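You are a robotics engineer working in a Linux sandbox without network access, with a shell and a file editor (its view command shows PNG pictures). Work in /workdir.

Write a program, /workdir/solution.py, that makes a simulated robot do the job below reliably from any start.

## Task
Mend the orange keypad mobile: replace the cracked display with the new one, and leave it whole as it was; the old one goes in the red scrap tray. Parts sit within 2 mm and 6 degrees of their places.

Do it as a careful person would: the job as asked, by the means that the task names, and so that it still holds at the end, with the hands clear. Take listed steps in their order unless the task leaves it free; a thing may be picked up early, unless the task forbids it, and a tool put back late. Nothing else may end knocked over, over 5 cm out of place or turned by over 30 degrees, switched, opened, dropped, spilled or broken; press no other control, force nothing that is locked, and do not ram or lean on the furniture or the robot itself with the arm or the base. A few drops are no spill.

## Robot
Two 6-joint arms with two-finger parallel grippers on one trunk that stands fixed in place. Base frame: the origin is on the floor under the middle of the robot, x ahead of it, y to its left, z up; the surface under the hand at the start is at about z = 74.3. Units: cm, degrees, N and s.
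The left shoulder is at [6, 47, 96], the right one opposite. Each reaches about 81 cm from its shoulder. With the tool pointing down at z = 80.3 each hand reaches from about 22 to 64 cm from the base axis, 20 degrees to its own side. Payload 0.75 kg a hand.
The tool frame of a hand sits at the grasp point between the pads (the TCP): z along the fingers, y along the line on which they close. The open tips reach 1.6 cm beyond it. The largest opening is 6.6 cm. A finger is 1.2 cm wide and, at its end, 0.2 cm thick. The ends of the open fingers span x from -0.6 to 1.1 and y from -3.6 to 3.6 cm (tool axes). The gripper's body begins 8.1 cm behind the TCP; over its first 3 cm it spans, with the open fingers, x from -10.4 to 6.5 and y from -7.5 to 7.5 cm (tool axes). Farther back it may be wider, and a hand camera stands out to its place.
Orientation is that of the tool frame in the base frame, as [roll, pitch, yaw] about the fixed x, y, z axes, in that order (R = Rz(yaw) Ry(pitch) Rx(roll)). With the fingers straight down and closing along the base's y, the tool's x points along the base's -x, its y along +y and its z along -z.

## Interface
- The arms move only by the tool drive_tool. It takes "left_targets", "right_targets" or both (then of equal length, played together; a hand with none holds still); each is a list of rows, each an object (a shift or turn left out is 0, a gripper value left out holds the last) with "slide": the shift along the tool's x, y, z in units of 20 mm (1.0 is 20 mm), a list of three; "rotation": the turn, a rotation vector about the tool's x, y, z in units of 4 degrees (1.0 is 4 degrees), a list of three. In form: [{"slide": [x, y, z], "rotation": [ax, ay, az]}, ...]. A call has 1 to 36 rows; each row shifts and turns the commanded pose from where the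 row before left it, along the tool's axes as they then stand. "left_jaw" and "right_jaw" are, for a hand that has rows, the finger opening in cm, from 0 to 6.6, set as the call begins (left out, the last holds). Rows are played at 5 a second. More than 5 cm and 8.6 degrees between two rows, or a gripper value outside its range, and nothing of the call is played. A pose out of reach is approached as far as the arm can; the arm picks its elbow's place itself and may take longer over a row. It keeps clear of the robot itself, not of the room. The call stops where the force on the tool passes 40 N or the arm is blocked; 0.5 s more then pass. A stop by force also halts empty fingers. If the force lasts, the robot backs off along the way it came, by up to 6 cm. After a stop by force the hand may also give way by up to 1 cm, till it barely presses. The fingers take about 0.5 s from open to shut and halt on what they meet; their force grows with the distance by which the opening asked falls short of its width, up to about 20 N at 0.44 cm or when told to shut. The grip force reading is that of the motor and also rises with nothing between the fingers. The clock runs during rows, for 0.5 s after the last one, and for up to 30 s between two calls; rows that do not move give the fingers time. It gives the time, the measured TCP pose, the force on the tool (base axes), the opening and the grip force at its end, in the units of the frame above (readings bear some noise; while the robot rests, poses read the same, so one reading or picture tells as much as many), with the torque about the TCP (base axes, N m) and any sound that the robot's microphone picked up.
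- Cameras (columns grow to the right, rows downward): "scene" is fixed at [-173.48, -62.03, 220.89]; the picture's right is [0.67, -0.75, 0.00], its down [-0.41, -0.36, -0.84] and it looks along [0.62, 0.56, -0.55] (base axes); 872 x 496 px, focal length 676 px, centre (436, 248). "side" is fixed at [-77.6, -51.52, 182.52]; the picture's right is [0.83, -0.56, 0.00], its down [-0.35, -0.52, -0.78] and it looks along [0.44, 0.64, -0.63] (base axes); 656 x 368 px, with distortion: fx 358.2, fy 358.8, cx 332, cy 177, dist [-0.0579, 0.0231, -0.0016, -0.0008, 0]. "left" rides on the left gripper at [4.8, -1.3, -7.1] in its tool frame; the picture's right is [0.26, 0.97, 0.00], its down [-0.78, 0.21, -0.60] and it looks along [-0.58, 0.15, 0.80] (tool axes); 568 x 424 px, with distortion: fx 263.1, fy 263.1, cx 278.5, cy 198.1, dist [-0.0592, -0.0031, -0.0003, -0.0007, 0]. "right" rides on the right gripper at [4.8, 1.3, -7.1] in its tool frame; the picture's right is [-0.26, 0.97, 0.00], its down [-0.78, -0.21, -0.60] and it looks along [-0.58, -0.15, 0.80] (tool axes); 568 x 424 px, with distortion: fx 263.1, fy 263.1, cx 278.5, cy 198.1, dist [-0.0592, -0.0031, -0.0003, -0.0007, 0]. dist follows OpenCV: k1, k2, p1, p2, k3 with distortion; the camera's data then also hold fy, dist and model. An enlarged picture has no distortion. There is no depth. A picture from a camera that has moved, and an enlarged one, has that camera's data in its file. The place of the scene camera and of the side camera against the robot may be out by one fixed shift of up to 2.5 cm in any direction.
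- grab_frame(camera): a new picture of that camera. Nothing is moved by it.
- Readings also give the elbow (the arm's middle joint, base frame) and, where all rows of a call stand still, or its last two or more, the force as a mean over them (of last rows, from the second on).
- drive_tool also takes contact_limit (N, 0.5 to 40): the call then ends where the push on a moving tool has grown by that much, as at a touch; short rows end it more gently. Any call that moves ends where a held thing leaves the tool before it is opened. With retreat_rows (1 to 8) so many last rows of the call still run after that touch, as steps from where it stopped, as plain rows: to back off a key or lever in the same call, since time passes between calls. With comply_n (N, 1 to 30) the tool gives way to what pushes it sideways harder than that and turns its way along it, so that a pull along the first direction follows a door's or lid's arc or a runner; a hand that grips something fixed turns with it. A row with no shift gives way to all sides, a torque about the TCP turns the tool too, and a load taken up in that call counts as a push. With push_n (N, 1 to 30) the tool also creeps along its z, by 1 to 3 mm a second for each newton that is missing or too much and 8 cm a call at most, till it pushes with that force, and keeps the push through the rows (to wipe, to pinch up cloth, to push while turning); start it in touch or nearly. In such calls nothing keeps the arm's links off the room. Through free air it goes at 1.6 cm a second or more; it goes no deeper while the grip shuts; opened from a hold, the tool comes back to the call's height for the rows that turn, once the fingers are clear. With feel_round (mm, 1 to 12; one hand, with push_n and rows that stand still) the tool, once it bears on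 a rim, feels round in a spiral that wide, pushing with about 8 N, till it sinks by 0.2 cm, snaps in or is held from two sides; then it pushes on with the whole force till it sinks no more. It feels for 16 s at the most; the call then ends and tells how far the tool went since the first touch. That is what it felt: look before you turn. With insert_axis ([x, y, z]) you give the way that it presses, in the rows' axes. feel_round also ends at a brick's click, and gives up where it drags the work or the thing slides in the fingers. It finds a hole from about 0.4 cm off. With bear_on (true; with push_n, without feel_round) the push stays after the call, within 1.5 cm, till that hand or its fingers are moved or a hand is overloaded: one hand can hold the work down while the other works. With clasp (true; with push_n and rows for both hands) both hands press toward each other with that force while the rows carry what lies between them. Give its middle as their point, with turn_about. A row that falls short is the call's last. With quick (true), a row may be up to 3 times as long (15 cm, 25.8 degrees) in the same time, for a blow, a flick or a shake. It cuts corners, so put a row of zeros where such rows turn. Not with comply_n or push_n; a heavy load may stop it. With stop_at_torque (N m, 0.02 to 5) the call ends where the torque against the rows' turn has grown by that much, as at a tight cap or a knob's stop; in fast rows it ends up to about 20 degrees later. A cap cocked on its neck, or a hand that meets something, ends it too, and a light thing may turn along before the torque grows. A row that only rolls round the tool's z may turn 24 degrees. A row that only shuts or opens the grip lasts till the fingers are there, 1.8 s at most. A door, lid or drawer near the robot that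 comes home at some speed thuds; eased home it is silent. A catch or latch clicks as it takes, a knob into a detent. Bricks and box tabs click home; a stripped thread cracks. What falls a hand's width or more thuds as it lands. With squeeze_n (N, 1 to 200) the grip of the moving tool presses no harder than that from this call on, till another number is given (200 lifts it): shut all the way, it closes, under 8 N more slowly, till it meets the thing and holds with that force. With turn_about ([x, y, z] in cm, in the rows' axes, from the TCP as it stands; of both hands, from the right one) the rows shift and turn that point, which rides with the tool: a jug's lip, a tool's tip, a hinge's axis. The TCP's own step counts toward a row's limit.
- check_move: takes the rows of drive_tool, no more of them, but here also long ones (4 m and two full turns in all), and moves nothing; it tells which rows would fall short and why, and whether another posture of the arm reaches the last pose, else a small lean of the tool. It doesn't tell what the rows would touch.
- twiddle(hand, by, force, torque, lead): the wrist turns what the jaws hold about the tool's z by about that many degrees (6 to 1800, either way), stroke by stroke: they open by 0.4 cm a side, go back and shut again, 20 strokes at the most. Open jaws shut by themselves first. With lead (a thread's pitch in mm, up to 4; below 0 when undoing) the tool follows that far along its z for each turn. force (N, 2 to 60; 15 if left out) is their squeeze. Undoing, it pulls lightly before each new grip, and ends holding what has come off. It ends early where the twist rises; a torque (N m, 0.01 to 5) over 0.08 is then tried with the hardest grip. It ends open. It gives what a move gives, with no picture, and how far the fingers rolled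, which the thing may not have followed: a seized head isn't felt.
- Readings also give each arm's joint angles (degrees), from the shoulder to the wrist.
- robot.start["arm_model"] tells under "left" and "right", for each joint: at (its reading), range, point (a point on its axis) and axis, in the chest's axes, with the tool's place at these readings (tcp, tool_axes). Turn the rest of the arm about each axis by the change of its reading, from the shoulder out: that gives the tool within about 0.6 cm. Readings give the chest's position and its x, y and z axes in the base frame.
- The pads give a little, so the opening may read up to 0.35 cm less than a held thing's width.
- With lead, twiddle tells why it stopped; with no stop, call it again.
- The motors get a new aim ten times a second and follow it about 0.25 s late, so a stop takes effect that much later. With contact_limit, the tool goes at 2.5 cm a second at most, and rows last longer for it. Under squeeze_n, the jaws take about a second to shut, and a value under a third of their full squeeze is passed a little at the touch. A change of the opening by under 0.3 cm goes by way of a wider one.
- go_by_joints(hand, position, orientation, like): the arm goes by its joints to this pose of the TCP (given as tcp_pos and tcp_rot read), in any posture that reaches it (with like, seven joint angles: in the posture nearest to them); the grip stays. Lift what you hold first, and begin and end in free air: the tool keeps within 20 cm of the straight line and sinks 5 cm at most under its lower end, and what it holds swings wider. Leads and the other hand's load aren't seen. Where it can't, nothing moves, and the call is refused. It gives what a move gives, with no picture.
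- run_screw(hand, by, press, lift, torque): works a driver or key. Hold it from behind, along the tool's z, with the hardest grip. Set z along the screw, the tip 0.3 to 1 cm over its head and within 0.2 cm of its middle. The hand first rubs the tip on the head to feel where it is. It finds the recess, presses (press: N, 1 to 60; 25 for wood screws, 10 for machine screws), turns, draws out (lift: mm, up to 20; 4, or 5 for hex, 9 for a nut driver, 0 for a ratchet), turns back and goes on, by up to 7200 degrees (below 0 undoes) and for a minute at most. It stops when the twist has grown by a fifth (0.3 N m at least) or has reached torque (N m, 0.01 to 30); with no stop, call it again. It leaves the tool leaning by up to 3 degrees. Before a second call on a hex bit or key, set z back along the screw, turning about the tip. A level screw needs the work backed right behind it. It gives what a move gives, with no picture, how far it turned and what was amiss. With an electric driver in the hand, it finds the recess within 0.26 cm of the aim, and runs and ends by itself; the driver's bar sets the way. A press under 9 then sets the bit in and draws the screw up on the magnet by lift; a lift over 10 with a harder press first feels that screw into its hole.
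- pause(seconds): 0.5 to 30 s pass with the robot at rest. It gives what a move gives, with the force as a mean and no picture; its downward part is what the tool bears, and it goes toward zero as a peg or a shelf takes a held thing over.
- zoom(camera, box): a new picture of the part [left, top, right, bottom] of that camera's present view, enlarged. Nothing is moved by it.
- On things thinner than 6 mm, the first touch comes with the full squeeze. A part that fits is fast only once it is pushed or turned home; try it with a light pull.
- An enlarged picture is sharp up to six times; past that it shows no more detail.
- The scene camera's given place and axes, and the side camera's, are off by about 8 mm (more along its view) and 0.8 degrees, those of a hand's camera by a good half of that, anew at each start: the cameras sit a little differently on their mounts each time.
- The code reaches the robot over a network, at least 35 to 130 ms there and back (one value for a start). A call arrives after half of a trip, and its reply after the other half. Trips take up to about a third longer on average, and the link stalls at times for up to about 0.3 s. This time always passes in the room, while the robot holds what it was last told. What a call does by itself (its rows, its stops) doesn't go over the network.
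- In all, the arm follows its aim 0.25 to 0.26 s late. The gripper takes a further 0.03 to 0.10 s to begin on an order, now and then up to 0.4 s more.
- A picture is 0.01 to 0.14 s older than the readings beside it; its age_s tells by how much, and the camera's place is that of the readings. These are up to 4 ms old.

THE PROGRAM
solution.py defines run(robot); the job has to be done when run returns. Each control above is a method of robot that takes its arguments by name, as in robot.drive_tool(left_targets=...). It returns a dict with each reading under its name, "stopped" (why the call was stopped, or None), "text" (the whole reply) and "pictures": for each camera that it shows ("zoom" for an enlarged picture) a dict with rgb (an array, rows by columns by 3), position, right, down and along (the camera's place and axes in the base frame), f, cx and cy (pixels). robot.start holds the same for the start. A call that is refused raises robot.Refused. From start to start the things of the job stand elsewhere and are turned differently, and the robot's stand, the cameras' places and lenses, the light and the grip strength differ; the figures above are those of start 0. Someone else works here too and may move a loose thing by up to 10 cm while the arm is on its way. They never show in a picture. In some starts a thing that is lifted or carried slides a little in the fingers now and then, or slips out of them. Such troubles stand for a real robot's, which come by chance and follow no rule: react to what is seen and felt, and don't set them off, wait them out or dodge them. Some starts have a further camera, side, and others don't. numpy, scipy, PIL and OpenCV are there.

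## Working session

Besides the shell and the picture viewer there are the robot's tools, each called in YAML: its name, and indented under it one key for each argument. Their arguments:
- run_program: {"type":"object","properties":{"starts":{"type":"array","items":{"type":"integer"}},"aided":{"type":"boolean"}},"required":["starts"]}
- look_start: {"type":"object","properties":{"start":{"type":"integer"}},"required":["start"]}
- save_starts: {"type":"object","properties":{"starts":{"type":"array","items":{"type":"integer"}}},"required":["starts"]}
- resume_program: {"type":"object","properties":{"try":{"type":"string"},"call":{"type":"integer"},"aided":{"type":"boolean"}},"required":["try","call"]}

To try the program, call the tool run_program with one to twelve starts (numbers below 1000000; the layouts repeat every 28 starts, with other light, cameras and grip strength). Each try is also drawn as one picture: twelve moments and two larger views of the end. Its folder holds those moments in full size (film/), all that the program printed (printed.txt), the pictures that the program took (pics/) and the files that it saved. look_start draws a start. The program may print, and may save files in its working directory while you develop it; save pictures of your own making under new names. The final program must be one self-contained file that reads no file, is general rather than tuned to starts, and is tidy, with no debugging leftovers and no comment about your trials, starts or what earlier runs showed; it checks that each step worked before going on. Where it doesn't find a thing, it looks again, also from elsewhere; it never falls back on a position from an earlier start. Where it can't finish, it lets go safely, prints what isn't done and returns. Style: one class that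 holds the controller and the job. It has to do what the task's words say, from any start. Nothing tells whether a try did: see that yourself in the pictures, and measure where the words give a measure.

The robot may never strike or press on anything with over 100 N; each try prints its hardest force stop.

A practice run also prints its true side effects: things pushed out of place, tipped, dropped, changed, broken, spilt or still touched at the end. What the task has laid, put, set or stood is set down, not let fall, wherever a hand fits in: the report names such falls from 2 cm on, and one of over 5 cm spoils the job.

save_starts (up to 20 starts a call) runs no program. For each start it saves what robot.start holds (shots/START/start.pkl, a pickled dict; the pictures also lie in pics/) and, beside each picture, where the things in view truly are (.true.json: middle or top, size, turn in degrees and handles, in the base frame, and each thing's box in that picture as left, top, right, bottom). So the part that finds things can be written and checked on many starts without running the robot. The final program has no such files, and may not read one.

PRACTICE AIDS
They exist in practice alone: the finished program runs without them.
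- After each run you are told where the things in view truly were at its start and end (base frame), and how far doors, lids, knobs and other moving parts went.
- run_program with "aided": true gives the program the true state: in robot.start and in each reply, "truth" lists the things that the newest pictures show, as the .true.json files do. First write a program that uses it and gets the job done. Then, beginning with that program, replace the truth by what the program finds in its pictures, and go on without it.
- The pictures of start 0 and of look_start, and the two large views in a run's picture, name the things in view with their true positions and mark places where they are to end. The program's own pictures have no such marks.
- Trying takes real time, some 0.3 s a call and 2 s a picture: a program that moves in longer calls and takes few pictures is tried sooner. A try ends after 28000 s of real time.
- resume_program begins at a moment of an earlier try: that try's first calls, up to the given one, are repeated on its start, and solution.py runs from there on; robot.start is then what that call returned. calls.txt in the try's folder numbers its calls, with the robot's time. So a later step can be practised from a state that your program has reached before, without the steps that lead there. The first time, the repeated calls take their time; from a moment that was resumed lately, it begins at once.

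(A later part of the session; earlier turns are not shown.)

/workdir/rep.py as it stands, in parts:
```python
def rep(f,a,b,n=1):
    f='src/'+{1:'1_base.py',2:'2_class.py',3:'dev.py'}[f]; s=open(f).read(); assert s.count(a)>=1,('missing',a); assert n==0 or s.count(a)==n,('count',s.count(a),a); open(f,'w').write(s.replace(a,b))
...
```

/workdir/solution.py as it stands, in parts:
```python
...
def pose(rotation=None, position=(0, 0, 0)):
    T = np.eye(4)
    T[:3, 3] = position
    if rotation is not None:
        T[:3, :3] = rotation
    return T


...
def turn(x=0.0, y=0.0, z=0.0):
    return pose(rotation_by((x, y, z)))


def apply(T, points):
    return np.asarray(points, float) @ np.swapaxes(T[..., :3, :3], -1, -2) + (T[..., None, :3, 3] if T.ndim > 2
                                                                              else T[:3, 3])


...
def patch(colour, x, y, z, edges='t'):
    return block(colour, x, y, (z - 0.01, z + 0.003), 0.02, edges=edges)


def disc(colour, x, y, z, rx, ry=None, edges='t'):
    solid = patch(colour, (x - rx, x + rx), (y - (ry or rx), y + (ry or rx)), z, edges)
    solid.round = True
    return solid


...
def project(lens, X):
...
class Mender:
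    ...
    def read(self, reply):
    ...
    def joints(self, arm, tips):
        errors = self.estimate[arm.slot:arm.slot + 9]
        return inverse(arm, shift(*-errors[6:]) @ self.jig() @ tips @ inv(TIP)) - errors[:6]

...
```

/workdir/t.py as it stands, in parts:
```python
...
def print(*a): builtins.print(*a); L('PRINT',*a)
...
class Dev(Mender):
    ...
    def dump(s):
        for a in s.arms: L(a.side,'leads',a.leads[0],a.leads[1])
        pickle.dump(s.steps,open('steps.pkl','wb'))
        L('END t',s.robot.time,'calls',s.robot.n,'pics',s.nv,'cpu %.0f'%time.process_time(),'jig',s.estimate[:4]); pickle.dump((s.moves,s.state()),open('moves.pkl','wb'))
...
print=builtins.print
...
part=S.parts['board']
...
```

```bash
cd /workdir && sed -n 1520,1800p solution.py
```

```text
    @staticmethod
    def tilts(part, angle, lean):
        """How far from flat a part can be set down from a grip, each with a cost.

        Where the hand would lean too far to lay it flat, it is set on an edge, from which it tips flat or, if it was
        upside down, onto a side. One that has tumbled and is hard to take is first moved as it lies to a better spot.
        """
        balance = np.degrees(np.arctan(2 * part.shape.high[int(angle > 0)] / part.shape.high[2]))
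        lying = 90 * round(slope(part.T) / 90)
        most = (180 - balance if lying == 180 else balance) - 14
        degrees = np.clip(lean - np.clip(lean, -46, 35), -most, most)
        yield degrees, abs(degrees) / 15
        if part.name in SMALL and lying and abs(lean) > 45:
            awkward = part.failed or abs(slope(part.T) - lying) > 12
            yield np.copysign(lying, lean), (abs(abs(lean) - lying) - abs(lean)) / 12 + (3 if awkward else 35)

    def cost(self, grip, poses, heights, in_phone):
        """What it costs to hold a part like this at each of its poses, for reach and for room round the hand."""
        tips = poses @ grip.T
        body = self.depth(heights, tips, HAND_BODY)
        cost = self.strain(grip.arm, tips) + np.where(body > -0.7, np.inf, np.maximum(body + 2.5, 0))
        if not in_phone:
            fingers = finger_points(min(grip.width + grip.room, OPEN))
            dip = self.depth(heights, tips, fingers)
            cost += np.where(dip > 0.6, np.inf, 12 * np.maximum(dip, 0))
            ends = apply(tips, fingers[:12])
            over_clutter = self.roughness()[cells(ends)] * (ends[..., 2] < MAT + 0.9)
            cost += 3 * over_clutter.mean(-1)
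        return cost

    def takes(self, part, in_phone):
        """The grips with which a part can be taken from where it is, cheapest first.

        Tight and far leaning ones are tried only if there is no other.
        """
        seated, steep = part.place == 'seat', slope(part.T) > 20
        if steep and in_phone:
            return []
        for margin, room, extra in ((0.35, FINGER_ROOM, 0), (0, 0.6, 5)):
            heights, narrow = grown(self.heights(part), margin), in_phone or seated
            leans = STEEP_LEANS if steep or extra and not narrow else LEANS
            grips = [grip for grip in self.grips(part, narrow, leans) if slope(part.T @ grip.T) > 120]
            for grip in grips:
                # Fingers that open wider than the phone would get past a display and take hold of the shell.
                grip.room = 0.7 if part.name in ('old', 'new') and self.on_jig(part) else room
                # Round a part that leans, the lower finger has no room to stand off.
                rise = (part.T @ grip.T)[2, 1]
                grip.T = shift(z=0.25 * abs(rise)) @ grip.T @ shift(y=0.5 * grip.room * rise)
                grip.cost += self.cost(grip, part.T[None], heights, seated)[0] + 0.7 * (grip.arm is not self.active)
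                grip.cost += extra + 6 * abs(rise) + sum(self.resemblance(grip, other) for other in part.failed)
            grips = sorted((grip for grip in grips if np.isfinite(grip.cost)), key=lambda grip: grip.cost)
            if grips:
                break
        return grips

    @staticmethod
    def resemblance(grip, failed):
        """The cost of a grip for being like one that failed, in the fingers' places and in the arm's pose."""
        places = 4 * (grip.turn == failed.turn) * np.exp(-(norm((grip.middle - failed.middle)[:2]) / 1.2) ** 2)
        return places + (grip.arm is failed.arm) * max(1.5 - norm(gap(grip.T, failed.T)) / 30, 0)

    def free_spots(self, part, heights):
        """Poses in which a part would lie on bare mat with room round it, and what each costs."""
        last_seen = height_map([(other.shape, other.T) for other in self.parts.values() if other.place == 'lost'])
        taken = np.uint8((np.maximum(heights, last_seen) > MAT + 0.05) | (self.roughness() > 0.3)) | self.off_mat
        room = cv2.distanceTransform(np.uint8(heights < MAT + 0.05), cv2.DIST_L2, 3) * CELL
        poses, costs = [], []
        for angle, extra in ((0, 0), (90, 2.5), (-90, 2.5)):
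            half = np.abs(rotation_by((0, 0, angle)) @ part.shape.high)[:2] + 0.35
            footprint = np.ones(2 * (half[::-1] / CELL).round().astype(int) + 1)
            free = cv2.dilate(taken, footprint, borderValue=1)[::3, ::3] == 0
            places, tight = MAP[::3, ::3][free], np.maximum(1.2 - cv2.erode(room, footprint)[::3, ::3][free], 0)
            spots = np.tile(shift(z=MAT) @ turn(z=angle), (len(places), 1, 1))
            spots[:, :2, 3] = places[:, :2]
            poses.append(spots)
            # Beyond the jig the arms have little reach to spare, and cover and frame need it most.
            beyond = (places[:, 1] > 2) * (1.0 + 1.5 * bool(part.clicks))
            costs.append(extra + beyond + 0.7 * tight + 0.12 * norm(places[:, :2] - part.T[:2, 3], axis=1))
        return np.vstack(poses), np.concatenate(costs)

    def goals(self, part, place, heights):
        if place == 'seat':
            return part.seat[None], np.zeros(1)
        if place == 'mat':
            return self.free_spots(part, heights)
        offsets = [(x, y, angle) for x in (0, -0.8, 0.8, -1.6, 1.6) for y in (0, -0.4, 0.4) for angle in (0, 90, 180, 270)]
        poses = [self.parts['tray'].T @ shift(x, y, TRAY_FLOOR) @ turn(z=angle) for x, y, angle in offsets]
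        return np.array(poses), np.array([0.6 * np.hypot(x, y) for x, y, _ in offsets])

    def best_move(self, part, grips, place, spots, costs, heights):
        best = None
        for grip in grips:
            if not len(spots) or best and best.cost <= grip.cost + costs.min():
                break
            poses = spots @ grip.tilt
            roll = np.abs(self.joints(grip.arm, poses @ grip.T)[:, 5] - self.joints(grip.arm, part.T @ grip.T)[5])
            total = grip.cost + costs + self.cost(grip, poses, heights, place == 'seat')
            total += np.where(roll > 135, np.inf, roll / 60)
            if total.min() < (best.cost if best else np.inf):
                best = Record(grip=grip, goal=poses[total.argmin()], place=place, cost=total.min())
        return best

    def plan(self, part, place, reserved=()):
        """The next move that brings a part to its place: straight there, or to a spot from which it can go on."""
        heights = grown(self.heights(part, reserved), 0.35)
        move = self.best_move(part, self.takes(part, place == 'seat'), place,
                              *self.goals(part, place, heights), heights)
        if place == 'mat' or move and move.cost < 9:
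            return move
        spots, costs = self.free_spots(part, heights)
        onward = np.full(len(spots), np.inf)
        for grip in self.grips(part, in_phone=True):
            poses, extra = self.goals(part, place, heights)
            there = self.cost(grip, poses, heights, place == 'seat') + extra
            if len(spots) and np.isfinite(there.min()):
                roll = self.joints(grip.arm, spots @ grip.T)[:, 5] - self.joints(grip.arm, poses[there.argmin()] @ grip.T)[5]
                total = grip.cost + there.min() + self.cost(grip, spots, heights, False)
                onward = np.minimum(onward, np.where(np.abs(roll) > 120, np.inf, total))
        usable = np.isfinite(onward)
        relay = self.best_move(part, self.takes(part, False), 'mat', spots[usable],
                               (costs + onward)[usable], heights)
        return relay if relay and (not move or relay.cost + 3 < move.cost) else move

    def plan_pull(self, part):
        """Where fingers that lean far out can hook behind a part or a ledge on it, and a free way to slide it nearer."""
        heights, own = grown(self.heights(part), 0.35), height_map([(part.shape, part.T)])
        open_ground = (grown(own, 1.5) > MAT) & (grown(np.maximum(own, heights), 0.75) < own + 0.05)
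        spots = np.array([shift(x, y, z) for (x, y, _), z in zip(MAP[open_ground], own[open_ground])]).reshape(-1, 4, 4)
        best = None
        for arm, lean, aside, length in product(self.arms, (-40, -30, -15, 15, 30), range(-75, 76, 25), (4, 2.5)):
            toward = apply(inv(self.jig()), arm.shoulder) - part.T[:3, 3]
            bearing = np.degrees(np.arctan2(toward[1], toward[0]))
            direction = rotation_by((0, 0, bearing + aside))[:, 0]
            way, there = (length + 1) * direction, shift(*length * direction) @ part.T
            hooks = spots[own[cells(spots[:, :3, 3] + 1.35 * direction)] > spots[:, 2, 3] + 0.25]
            if not len(hooks) or self.depth(heights, there, part.hull) > 0.2 or self.off_mat[cells(there[:3, 3])]:
                continue
            hand = shift(z=0.5 * np.sin(np.radians(abs(lean)))) @ hand_pose(bearing + 180 * (lean > 0), lean)
            cost = sum(self.cost(Record(arm=arm, T=hand), T @ hooks, heights, True) for T in (np.eye(4), shift(*way)))
            # Pushed at a point beside its middle, the part turns.
            cost += 2 * norm(np.cross(hooks[:, :3, 3] - part.T[:3, 3], direction), axis=1)
            cost -= 1.5 * length * np.cos(np.radians(aside))
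            if cost.min() < (best.cost if best else np.inf):
                best = Record(arm=arm, tip=hooks[cost.argmin()] @ hand, way=way, there=there, cost=cost.min())
        return best

    def reservations(self, part):
        """Room on the mat that has to stay free: for the displays on their way, and for larger parts still to come."""
        reserved = []

        def keep(other, T, margin):
            lo, hi = other.shape.low - margin, other.shape.high + margin
            reserved.append((shape([block('mat', (lo[0], hi[0]), (lo[1], hi[1]), (0, 0.9))], 90), T))

        new, tray = self.parts['new'], self.parts['tray']
        if new.place in ('loose', 'mat') and part is not new:
            keep(new, new.T, 1.3)
        if part.name not in STACK:
            return reserved
        for other, place in ((self.parts['old'], 'tray'), (new, 'seat')):
            if other.place not in (place, 'lost') and tray.place != 'lost':
                move = self.plan(other, place)
                if move and move.place == 'mat':
                    keep(other, move.goal, 1.3)
                    break
        for other in (self.parts[name] for name in STACK[STACK.index(part.name) + 1:]):
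            if other.place == 'seat' and other.shape.high[0] > part.shape.high[0]:
                move = self.plan(other, 'mat', reserved)
                if move:
                    keep(other, move.goal, 1.0)
        return reserved

    # ---------------------------------------------------------------- handling parts

    def pick(self, part, grip, leeway):
        """Takes a part and lifts it. Returns False, with nothing touched, if it lies too far from where it was thought."""
        arm, planned = grip.arm, part.T
        self.travel(arm, shift(z=2 if part.place == 'seat' else 3.2) @ part.T @ grip.T, grip.width + grip.room)
        if part.place == 'seat':
            self.inspect(arm, part)
        else:
            whole = self.overview(arm)
            fit = self.measure_loose(arm, self.close_up(arm, part, 1.0), part, part.T, 0.8)
            if fit.share < 0.82:
                fit = self.likelier(part, fit, self.measure_loose(arm, whole, part, part.T, 3))
            if not fit.good:
                part.failed += [grip] * bool(slope(part.T) > TUMBLED)
                self.lose(part, 'is not where it was')
            part.T = fit.pose
        change = gap(planned, part.T)
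        if norm(change[:3]) > 0.6 * leeway or norm(change[3:]) > 7 * leeway:
            return False
        part.failed.append(grip)
        self.take_up(part, grip)
        part.failed.clear()
        return True

    def take_up(self, part, grip):
        """Grips a part and lifts it a little. If it does not come, or not alone, puts it back."""
        arm, opening, clicks, on_jig = grip.arm, grip.width + grip.room, self.clicks, self.on_jig(part)
        for attempt in range(3):
            self.reach_round(arm, part, part.T @ grip.T)
            self.relax(arm, 0, 5)
            # If the hand has sagged meanwhile, the fingertips reach down to the frame.
            if attempt == 2 or part.name not in ABOVE['frame'] or gap(part.T @ grip.T, self.tip(arm))[2] > -0.25:
                break
            self.relax(arm, opening)
        if abs(arm.opening - grip.width + 0.08) > 0.25:
            self.relax(arm, opening)
            if part.name in SMALL and part.place == 'loose':
                self.lose(part, 'does not lie as it seemed to')
            raise RuntimeError(f'the fingers missed the {part.title}')
        grasp = inv(self.tip(arm)) @ part.T
        arm.held, arm.gripped, arm.grasp = part, arm.opening, shift(y=-apply(grasp, grip.middle)[1]) @ grasp
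        arm.hold, was, part.place, part.grip = self.command(arm, arm.q), part.place, 'hand', grip
        # Its own catch may hold though no snap was heard, and its pop must not be put down to the one under it.
        if clicks == self.clicks == part.clicks - 1:
            clicks = self.clicks = part.clicks
        height = self.tip(arm)[2, 3]
        free = self.lift(arm, 0.8) and self.clicks >= clicks - 1
        self.measure_held(arm)
        reaches_under = apply(inv(arm.grasp), finger_points(arm.opening))[:, 2].min() < 0.03
        if not free or part.name == 'cover' and on_jig and reaches_under:
            self.lower(arm, height + PROUD)
            self.let_go(arm, was)
            raise RuntimeError(f'the {part.title} does not come free by itself')
        if part.clicks:
            self.clicks = min(self.clicks, part.clicks - 1)

    def reach_round(self, arm, part, goal):
        """Lowers the open fingers round a part; round a thin one, till their tips touch what is under them."""
        # On the main board the tips come down on the board itself, so they feel how high it lies.
        feels = part.name == 'board' and part.place == 'loose'
        # The lower finger has to come down outside a leaning part's low side, which overhangs, and slide in under it.
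        inward = goal[2, 1] * np.r_[unit(goal[:2, 1]), 0] * (abs(goal[2, 1]) > 0.25)
        goal, before = shift(*-0.9 * inward) @ goal, np.inf
        self.glide(arm, [shift(z=1.4) @ goal], 0.5)
        for attempt in range(4):
            over = self.settle(arm, goal)
            if -0.17 < over < (0.7 if feels else 0.3) and norm(gap(goal, self.tip(arm))[:2]) < 0.3:
                break
            if attempt == 3 or min(over, before) > 0.4 and abs(over - before) < 0.1:
                raise RuntimeError(f'the fingers do not get to the {part.title}')
            before = over
        close = self.depth(self.heights(), goal, finger_points(arm.opening)) > -0.15
        if (part.low < 0.2 or inward.any()) and over < 0.11 and close:
            self.swing(arm, goal[2, 3] - 0.3, 0.1, 2)
        elif feels and over > 0.2:
            part.T = shift(z=over) @ part.T
        if inward.any():
            self.glide(arm, [shift(*0.9 * inward) @ self.tip(arm)], 0.2)

    def draw_nearer(self, part):
        """Slides a part that no grip gets at toward the arm, with the fingers shut."""
        pull = self.plan_pull(part)
        if pull:
            arm = pull.arm
            self.travel(arm, shift(z=3) @ pull.tip, 0.5)
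            self.overview(arm)
            self.settle(arm, pull.tip, 0.15)
            self.swing(arm, pull.tip[2, 3] - 0.3, 0.1, 2)
            self.glide(arm, [shift(*pull.way) @ shift(z=-0.2) @ self.tip(arm)], 0.3)
            part.T = pull.there
            self.rise(arm, 2)

    @staticmethod
    def landmarks(part):
        """Points on the jig's rim that a picture of a part's seat should take in."""
        return [(part.seat[0, 3] + x, y, 0) for x in (-3, 3) for y in (-3.8, 3.8)]

    def carry(self, arm, goal):
        """Lifts the held part and carries it to above a pose, as low as what lies on the way allows."""
        part = arm.held
        hand = apply(inv(arm.grasp), np.vstack([finger_points(arm.opening), HAND_BODY]))
        heights = grown(self.heights(part), 0.7)
        # The phone's pins stand over its shell, and on its way the arm keeps its height to a centimetre only.
        heights[heights > 0.8] = np.maximum(heights[heights > 0.8], 1.3)
        heights = np.maximum(heights, MAT + 1.6)
        way = gap(part.T, goal)
        count = int(max(norm(way[:2]), norm(way[3:]) / 6)) + 2
```

```bash
cd /workdir && sed -n 1800,2050p solution.py
```

```text
        count = int(max(norm(way[:2]), norm(way[3:]) / 6)) + 2
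        poses = np.array([between(part.T, goal, share) for share in np.linspace(0, 1, count)])
        z = poses[:, 2, 3] + self.depth(heights, poses, np.vstack([part.hull, hand])) + CLEARANCE
        poses[:, 2, 3] = [z[max(i - 1, 0):i + 4].max() for i in range(count)]
        tips = poses @ inv(arm.grasp)
        if poses[0, 2, 3] > part.T[2, 3] + 0.2:
            self.glide(arm, tips[:1], 0.7)
            if poses[0, 2, 3] > part.T[2, 3] + 0.25 and not self.lift(arm, poses[0, 2, 3] - part.T[2, 3]):
                raise RuntimeError(f'the {part.title} is caught')
        self.glide(arm, tips[1:], 1.3)
        self.measure_held(arm)

    def let_go(self, arm, place):
        part, arm.held = arm.held, None
        part.place = place
        self.relax(arm, arm.gripped + (0.8 if part.name in ('old', 'new') else 1.0), 4)
        self.rise(arm, 2)

    def set_down(self, arm, goal, place):
        """Lowers the held part onto the mat or the tray's floor, lets go and checks that it lies there."""
        part = arm.held
        if self.settle(arm, shift(z=-0.1) @ goal @ inv(arm.grasp), 0.3) > 0.8:
            self.clutter[height_map([(part.shape, part.T)]) > MAT] = 1
            raise RuntimeError(f'something is in the way under the {part.title}')
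        if part.name in SMALL and slope(goal) > 20:
            return self.let_go(arm, 'lost')
        self.let_go(arm, place)
        pic = self.close_up(arm, part, 0.8)
        fit = self.measure(arm, pic, part, [part.T, goal], (0.4, 0.4, 0.2, 2, 2, 4), 0.5, (0, -4, 4))
        if not fit.good or slope(goal) > 5:
            fit = self.measure_loose(arm, pic, part, part.T, 0.8)
        if not fit.good:
            self.lose(part, 'does not lie where it was set down')
        part.T = fit.pose

    def put_on_mat(self, arm, goal):
        """Sets the held part down at the goal, or at another spot if that is no longer free."""
        part = arm.held
        for _ in range(3):
            if goal is not None:
                self.carry(arm, goal)
                self.overview(arm)
            heights = grown(self.heights(part), 0.35)
            spots, costs = self.free_spots(part, heights)
            if goal is not None and any(norm(gap(spot, goal)[:2]) < 0.8 for spot in spots):
                return self.set_down(arm, goal, 'mat')
            grip = Record(**{**vars(part.grip), 'T': inv(arm.grasp)})
            move = self.best_move(part, [grip], 'mat', spots, costs, heights)
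            if move is None:
                break
            goal = move.goal
        raise RuntimeError(f'there is no room on the mat for the {part.title}')

    def put_in_tray(self, arm, goal):
        part, tray = arm.held, self.parts['tray']
        self.carry(arm, shift(z=0.01) @ goal)
        self.glide(arm, [shift(z=tray.T[2, 3] + tray.shape.high[2] + 1 - part.T[2, 3]) @ self.tip(arm)])
        pic = self.photograph(arm)
        self.fix(arm, pic, 0.6)
        fit = self.measure_loose(arm, pic, tray, tray.T, 1.2)
        if not fit.good or fit.share < 0.6:
            self.lose(tray, 'is not where it was')
        goal, tray.T = fit.pose @ inv(tray.T) @ goal, fit.pose
        self.glide(arm, [shift(z=part.T[2, 3] - goal[2, 3]) @ goal @ inv(arm.grasp)], 0.5)
        self.measure_held(arm)
        self.set_down(arm, goal, 'tray')

    def misfit(self, part, T=None):
        """How far a part is off its seat: sideways at its worst corner, and the heights of middle and top corner."""
        corners = box_corners(part.shape.low, part.shape.high * (1, 1, 0)) * (1, 1, 0)
        error = apply(inv(part.seat) @ (part.T if T is None else T), corners) - corners
        return Record(side=norm(error[:, :2], axis=1).max(), height=error[:, 2].mean(), top=error[:, 2].max())

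    def sight_seat(self, arm):
        pic = self.close_up(arm, arm.held, 0.3, self.landmarks(arm.held))
        if not self.fix(arm, pic):
            self.fix(arm, self.photograph(arm), 0.6)
        self.measure_held(arm, pic)

    def insert(self, arm):
        """Lowers the held part into its seat; where it lands on the rim, lifts it, looks again and tries anew."""
        part = arm.held
        if part.long:
            # A long part hides the jig, so the last look at that is taken from beside it.
            for y in np.copysign(4.5, part.T[1, 3]) * np.array([1, -1]):
                beside = shift(y=y) @ part.seat
                if np.isfinite(self.strain(arm, beside @ inv(arm.grasp))):
                    self.carry(arm, beside)
                    self.overview(arm)
                    break
        self.carry(arm, part.seat)
        self.sight_seat(arm)
        for attempt in range(10):
            angle = np.radians(137 * attempt)
            aside = 0.08 * (attempt > 1) * np.array([np.cos(angle), np.sin(angle)])
            home = part.seat @ inv(arm.grasp)
            self.settle(arm, shift(*aside, part.rim + 0.15) @ home, 0.05)
            if self.lower(arm, home[2, 3] - 0.05) < part.rim - 0.1 and part.clicks:
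                self.bear_down(arm, 0.3)
            self.sight_seat(arm)
            miss = self.misfit(part)
            # Where the fingertips meet the phone first, a part that is past the rim has to do the last bit by itself.
            low = miss.height < min(0.24 + PROUD * bool(part.clicks) + 0.06 * attempt, part.rim - 0.1)
            if miss.side < 0.2 and low or part.clicks and self.clicks >= part.clicks:
                self.let_go(arm, 'loose')
                part.unchecked = True
                self.inspect(arm, part)
                return
            self.lift(arm, max(part.rim + 0.9 - miss.height, 0.4))
        raise RuntimeError(f'the {part.title} does not go into its seat')

    def click_home(self, part):
        """Presses frame or cover home with both fingertips. If it stays high, what is under it has to be checked."""
        top = part.seat[2, 3] + (part.shape.high[2] if part.name == 'cover' else 1.15)
        heights = grown(self.heights(), 0.35)
        for x in (0.9, 1.6) if part.name == 'frame' else (0, -2.5, 2.5):
            point = shift(x, 0, top + 0.1)
            grips = [Record(arm=arm, T=hand_pose(direction, lean), cost=abs(lean - 15) / 12 + (arm is not self.active))
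                     for arm in self.arms for direction in (0, 180) for lean in LEANS[:5]]
            grip = min(grips, key=lambda g: g.cost + self.cost(g, point[None], heights, True)[0])
            arm = grip.arm
            self.travel(arm, shift(z=2) @ point @ grip.T, 4.2)
            self.inspect(arm, part)
            if part.place != 'seat':
                return
            self.settle(arm, point @ grip.T, 0.15)
            for degrees in (0.3, 0.8, 1.4, 2.2):
                if self.clicks < part.clicks or degrees < 2:
                    self.bear_down(arm, degrees)
            self.rise(arm, 1.5, 0.3)
            if self.clicks >= part.clicks:
                part.T, part.unchecked, self.clicks = part.seat, False, part.clicks
                return
        # The snap may have gone unheard.
        self.check_seat(part, PROUD)
        if part.place == 'seat':
            self.clicks = part.clicks
        else:
            for name in ['board'] if part.name == 'frame' else SMALL:
                self.parts[name].unchecked = True

    def back_off(self):
        """After a failed step: sets down what the hand still holds, opens it and takes it up."""
        arm = self.active
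        for attempt in range(4 if arm else 0):
            try:
                if arm.held and attempt == 0:
                    self.put_on_mat(arm, None)
                elif arm.held:
                    part = arm.held
                    self.lower(arm, self.tip(arm)[2, 3] + self.depth(self.heights(part), part.T, part.hull))
                    self.let_go(arm, 'lost')
                self.relax(arm, max(arm.opening, arm.gripped + 0.6))
                self.rise(arm, max(3.5 - self.tip(arm)[2, 3], 0.5))
                return self.take_aim(arm)
            except (RuntimeError, self.robot.Refused) as trouble:
                print(f'Backing off: {trouble}.')

    # ---------------------------------------------------------------- the job

    def bring(self, part, place):
        """One move of a part toward its place."""
        for leeway in (1, 1, 2, 4):
            move = self.plan(part, place, self.reservations(part)) or self.plan(part, place)
            if move is None and part.place == 'seat':
                raise RuntimeError(f'there is no way to move the {part.title}')
            if move is None:
                if slope(part.T) < 10 and not self.on_jig(part):
                    self.draw_nearer(part)
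                self.lose(part, 'cannot be taken as it seems to lie')
            if self.pick(part, move.grip, leeway):
                break
        else:
            self.lose(part, 'seems to lie otherwise at each look')
        if move.place == 'seat':
            self.insert(move.grip.arm)
        elif move.place == 'tray':
            self.put_in_tray(move.grip.arm, move.goal)
        else:
            self.put_on_mat(move.grip.arm, move.goal)

    def unfinished(self):
        """The parts that are not yet as they are to end, in the order of the work."""
        return [part for part in (self.parts[name] for name in ['old', 'new'] + STACK[::-1])
                if part.place != ('tray' if part.name == 'old' else 'seat') or self.clicks < part.clicks
                or part.unchecked]

    @staticmethod
    def on_jig(part):
        points = apply(part.T, part.hull)
        return part.place == 'seat' or ((np.abs(points[:, :2]) < (8.8, 3.8)).all(1) & (points[:, 2] > -0.5)).any()

    def step(self):
        """Does the next thing that the state of the work calls for."""
        for thing in self.parts.values():
            if thing.place == 'lost' and (thing.name != 'tray' or self.parts['old'].place != 'tray'):
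                return self.find(thing)
        part, frame = self.unfinished()[0], self.parts['frame']
        if part.place == 'seat' and part.clicks:
            return self.click_home(part)
        in_the_way = [other for other in map(self.parts.get, ABOVE[part.name]) if self.on_jig(other)]
        if not in_the_way and part.place == 'seat' and part.unchecked:
            part.checks += 1
            return self.check_seat(part, min(0.5 + 0.2 * part.checks, 1.1) * part.rim)
        if not in_the_way:
            return self.bring(part, 'tray' if part.name == 'old' else 'seat')
        # A frame that is not held by its catch would come up with the parts in its pockets.
        if in_the_way[0].name in SMALL and frame.place == 'seat' and self.clicks < frame.clicks:
            return self.click_home(frame)
        return self.bring(in_the_way[0], 'mat')

    def mend(self):
        self.find_phone()
        self.survey()
        failures = 0
        for _ in range(STEPS):
            if not self.unfinished():
                return
            try:
                self.step()
            except (RuntimeError, self.robot.Refused) as trouble:
                print(f'Trying again: {trouble}.')
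                self.back_off()
                failures += 1
                if failures > FAILURES:
                    raise
        raise RuntimeError('the work does not get on')

    def work(self):
        try:
            self.mend()
            print('The new display is in, the phone is closed and the cracked display lies in the tray.')
        except (RuntimeError, self.robot.Refused) as trouble:
            left = ', '.join(part.title for part in self.unfinished())
            print(f'Not finished: {trouble}. Not in place: {left or "nothing"}.')
        try:
            self.back_off()
            if self.active:
                self.retire(self.active)
        except (RuntimeError, self.robot.Refused) as trouble:
            print(f'The hand could not be taken clear: {trouble}.')


def run(robot):
    Mender(robot).work()
```

```bash
cd /workdir && cp src/1_base.py src/1_base.py.bak11 && cp src/2_class.py src/2_class.py.bak11 && cp solution.py /tmp/sol_before.py && awk 'length>120{print FNR": "$0}' solution.py; cat rep.py; cat build.sh
```

```text
100:     'gold': ((160, 122, 42), .55), 'glass': ((30, 40, 95), .5), 'cell': ((48, 108, 74), .2), 'pad': ((185, 146, 60), .3),
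165:                 yield middle + along * t + across * sign * (half[1 - axis] - solid.bevel), np.cross([0, 0, sign], across)
201:                   patch('flex', (-2.6, -0.8), (-1, 1), 0.56), patch('dark', (-1.28, -0.93), (-0.78, 0.78), 0.6)] + marks)
241: COVER_BODY = [block('orange', (-6.6, 6.6), (-2.7, 2.7), (0.05, 0.9), 0.45, 0.08, 'tb'), disc('lens', 5.2, 0, 0.92, 0.55)]
375:             a, b = ((bound[:, axis] - origin[axis]).astype(np.float32) / v[:, axis, None] for bound in (form.lo, form.hi))
497:         tangent = unit(project(pic, apply(start, turned + 0.01 * directions @ R.T)) - project(pic, apply(start, turned)))
888:         """Turns the wrist, which steps finest, till lowering the shoulder alone will lead the fingertips to the goal."""
1091:             fit.good = fit.share > 0.45 and fit.count >= 10 and fit.colours > 0.12 or fit.share > 0.8 and fit.count >= 60
1182:         fits = [self.measure_loose(arm, pic, part, guess @ turn(z=angle), 1.2) for angle in range(0, part.symmetry, step)]
1216:         fits = max(zip(*table), key=lambda fits: sum(fit.merit + 0.04 * fit.pose[:3, 2] @ before[:3, 2] for fit in fits))
1450:         """Fits the jig with the closed phone, leaving out the cover's stripes, which are easily taken for each other."""
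1453:         return refine(pic, moved(scene, [0, 1], start @ inv(view)), [0, 1], start, (1, 1, 1.5, 6, 6, 3), (10, 6, 4, 3, 2))
1606:         offsets = [(x, y, angle) for x in (0, -0.8, 0.8, -1.6, 1.6) for y in (0, -0.4, 0.4) for angle in (0, 90, 180, 270)]
1636:                 roll = self.joints(grip.arm, spots @ grip.T)[:, 5] - self.joints(grip.arm, poses[there.argmin()] @ grip.T)[5]
1645:         """Where fingers that lean far out can hook behind a part or a ledge on it, and a free way to slide it nearer."""
1696:         """Takes a part and lifts it. Returns False, with nothing touched, if it lies too far from where it was thought."""
def rep(f,a,b,n=1):
    f='src/'+{1:'1_base.py',2:'2_class.py',3:'dev.py'}[f]; s=open(f).read(); assert s.count(a)>=1,('missing',a); assert n==0 or s.count(a)==n,('count',s.count(a),a); open(f,'w').write(s.replace(a,b))
def meth(name,new,f='src/2_class.py',ind='    '):
    import re
    s=open(f).read(); m=re.search(r'^%sdef %s\(.*?(?=^%s(def |@|# ---)|^\S|\Z)'%(ind,name,ind),s,re.S|re.M) if ind else re.search(r'^def %s\(.*?\n(?=^\S)'%name,s,re.S|re.M)
    old=m.group(0); tail=old[len(old.rstrip('\n')):]
    open(f,'w').write(s[:m.start()]+(new.strip('\n')+tail if new else '')+s[m.end():])
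def func(name,new): meth(name,new,'src/1_base.py','')
# sh build.sh [final | extra.py]
if [ "$1" = final ]; then cat src/1_base.py src/2_class.py > solution.py; else cat src/1_base.py src/2_class.py src/dev.py $1 > solution.py; fi
python3 -m py_compile solution.py
```

```bash
cd /workdir && python3 - <<'E'
from rep import *
rep(1,"""'cell': ((48, 108, 74), .2), 'pad': ((185, 146, 60), .3),
    'olive'""","""'cell': ((48, 108, 74), .2),
    'pad': ((185, 146, 60), .3), 'olive'""")
rep(1,"""                yield middle + along * t + across * sign * (half[1 - axis] - solid.bevel), np.cross([0, 0, sign], across)
""","""                yield (middle + along * t + across * sign * (half[1 - axis] - solid.bevel),
                       np.cross([0, 0, sign], across))
""")
rep(1,"""patch('flex', (-2.6, -0.8), (-1, 1), 0.56), patch('dark',""","""patch('flex', (-2.6, -0.8), (-1, 1), 0.56),
                  patch('dark',""")
rep(1,"""0.45, 0.08, 'tb'), disc('lens', 5.2,""","""0.45, 0.08, 'tb'),
              disc('lens', 5.2,""")
rep(1,"""/ v[:, axis, None] for bound in (form.lo, form.hi))""","""/ v[:, axis, None]
                    for bound in (form.lo, form.hi))""")
rep(1,"""directions @ R.T)) - project(pic, apply(start, turned)))""","""directions @ R.T))
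                       - project(pic, apply(start, turned)))""")
rep(2,"till lowering the shoulder alone will lead the fingertips to the goal.","till lowering the shoulder alone leads the fingertips to the goal.")
rep(2,"""fit.good = fit.share > 0.45 and fit.count >= 10 and fit.colours > 0.12 or fit.share > 0.8 and fit.count >= 60""",
"""fit.good = (fit.share > 0.45 and fit.count >= 10 and fit.colours > 0.12
                        or fit.share > 0.8 and fit.count >= 60)""")
rep(2,"""guess @ turn(z=angle), 1.2) for angle in range(0, part.symmetry, step)]""","""guess @ turn(z=angle), 1.2)
                for angle in range(0, part.symmetry, step)]""")
rep(2,"""fits = max(zip(*table), key=lambda fits:""","""fits = max(zip(*table),
                   key=lambda fits:""")
rep(2,"leaving out the cover's stripes, which are easily taken for each other.","without the cover's stripes, which are easily taken for each other.")
rep(2,"""[0, 1], start, (1, 1, 1.5, 6, 6, 3), (10, 6, 4, 3, 2))""","""[0, 1], start, (1, 1, 1.5, 6, 6, 3),
                      (10, 6, 4, 3, 2))""")
rep(2,"""for y in (0, -0.4, 0.4) for angle in (0, 90, 180, 270)]""","""for y in (0, -0.4, 0.4)
                   for angle in (0, 90, 180, 270)]""")
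rep(2,"""roll = self.joints(grip.arm, spots @ grip.T)[:, 5] - self.joints(grip.arm, poses[there.argmin()] @ grip.T)[5]""",
"""roll = (self.joints(grip.arm, spots @ grip.T)[:, 5]
                        - self.joints(grip.arm, poses[there.argmin()] @ grip.T)[5])""")
rep(2,"Where fingers that lean far out can hook behind a part or a ledge on it, and a free way to slide it nearer.","Where leaning fingers can hook behind a part or a ledge on it, and a free way to slide it nearer.")
rep(2,"Takes a part and lifts it. Returns False, with nothing touched, if it lies too far from where it was thought.","Takes a part and lifts it. Returns False, with nothing touched, if it lies too far from its planned pose.")
E
sh build.sh final; awk 'length>120{print FNR": "$0}' solution.py
python3 - <<'E'
import ast
def norm(p):
    t=ast.parse(open(p).read())
    for n in ast.walk(t):
        if isinstance(n,(ast.FunctionDef,ast.ClassDef,ast.Module)) and ast.get_docstring(n): n.body=n.body[1:]
    return ast.dump(t)
print(norm('/tmp/sol_before.py')==norm('/workdir/solution.py'))
E
cp solution.py final_v1.py
```

```text
True
```

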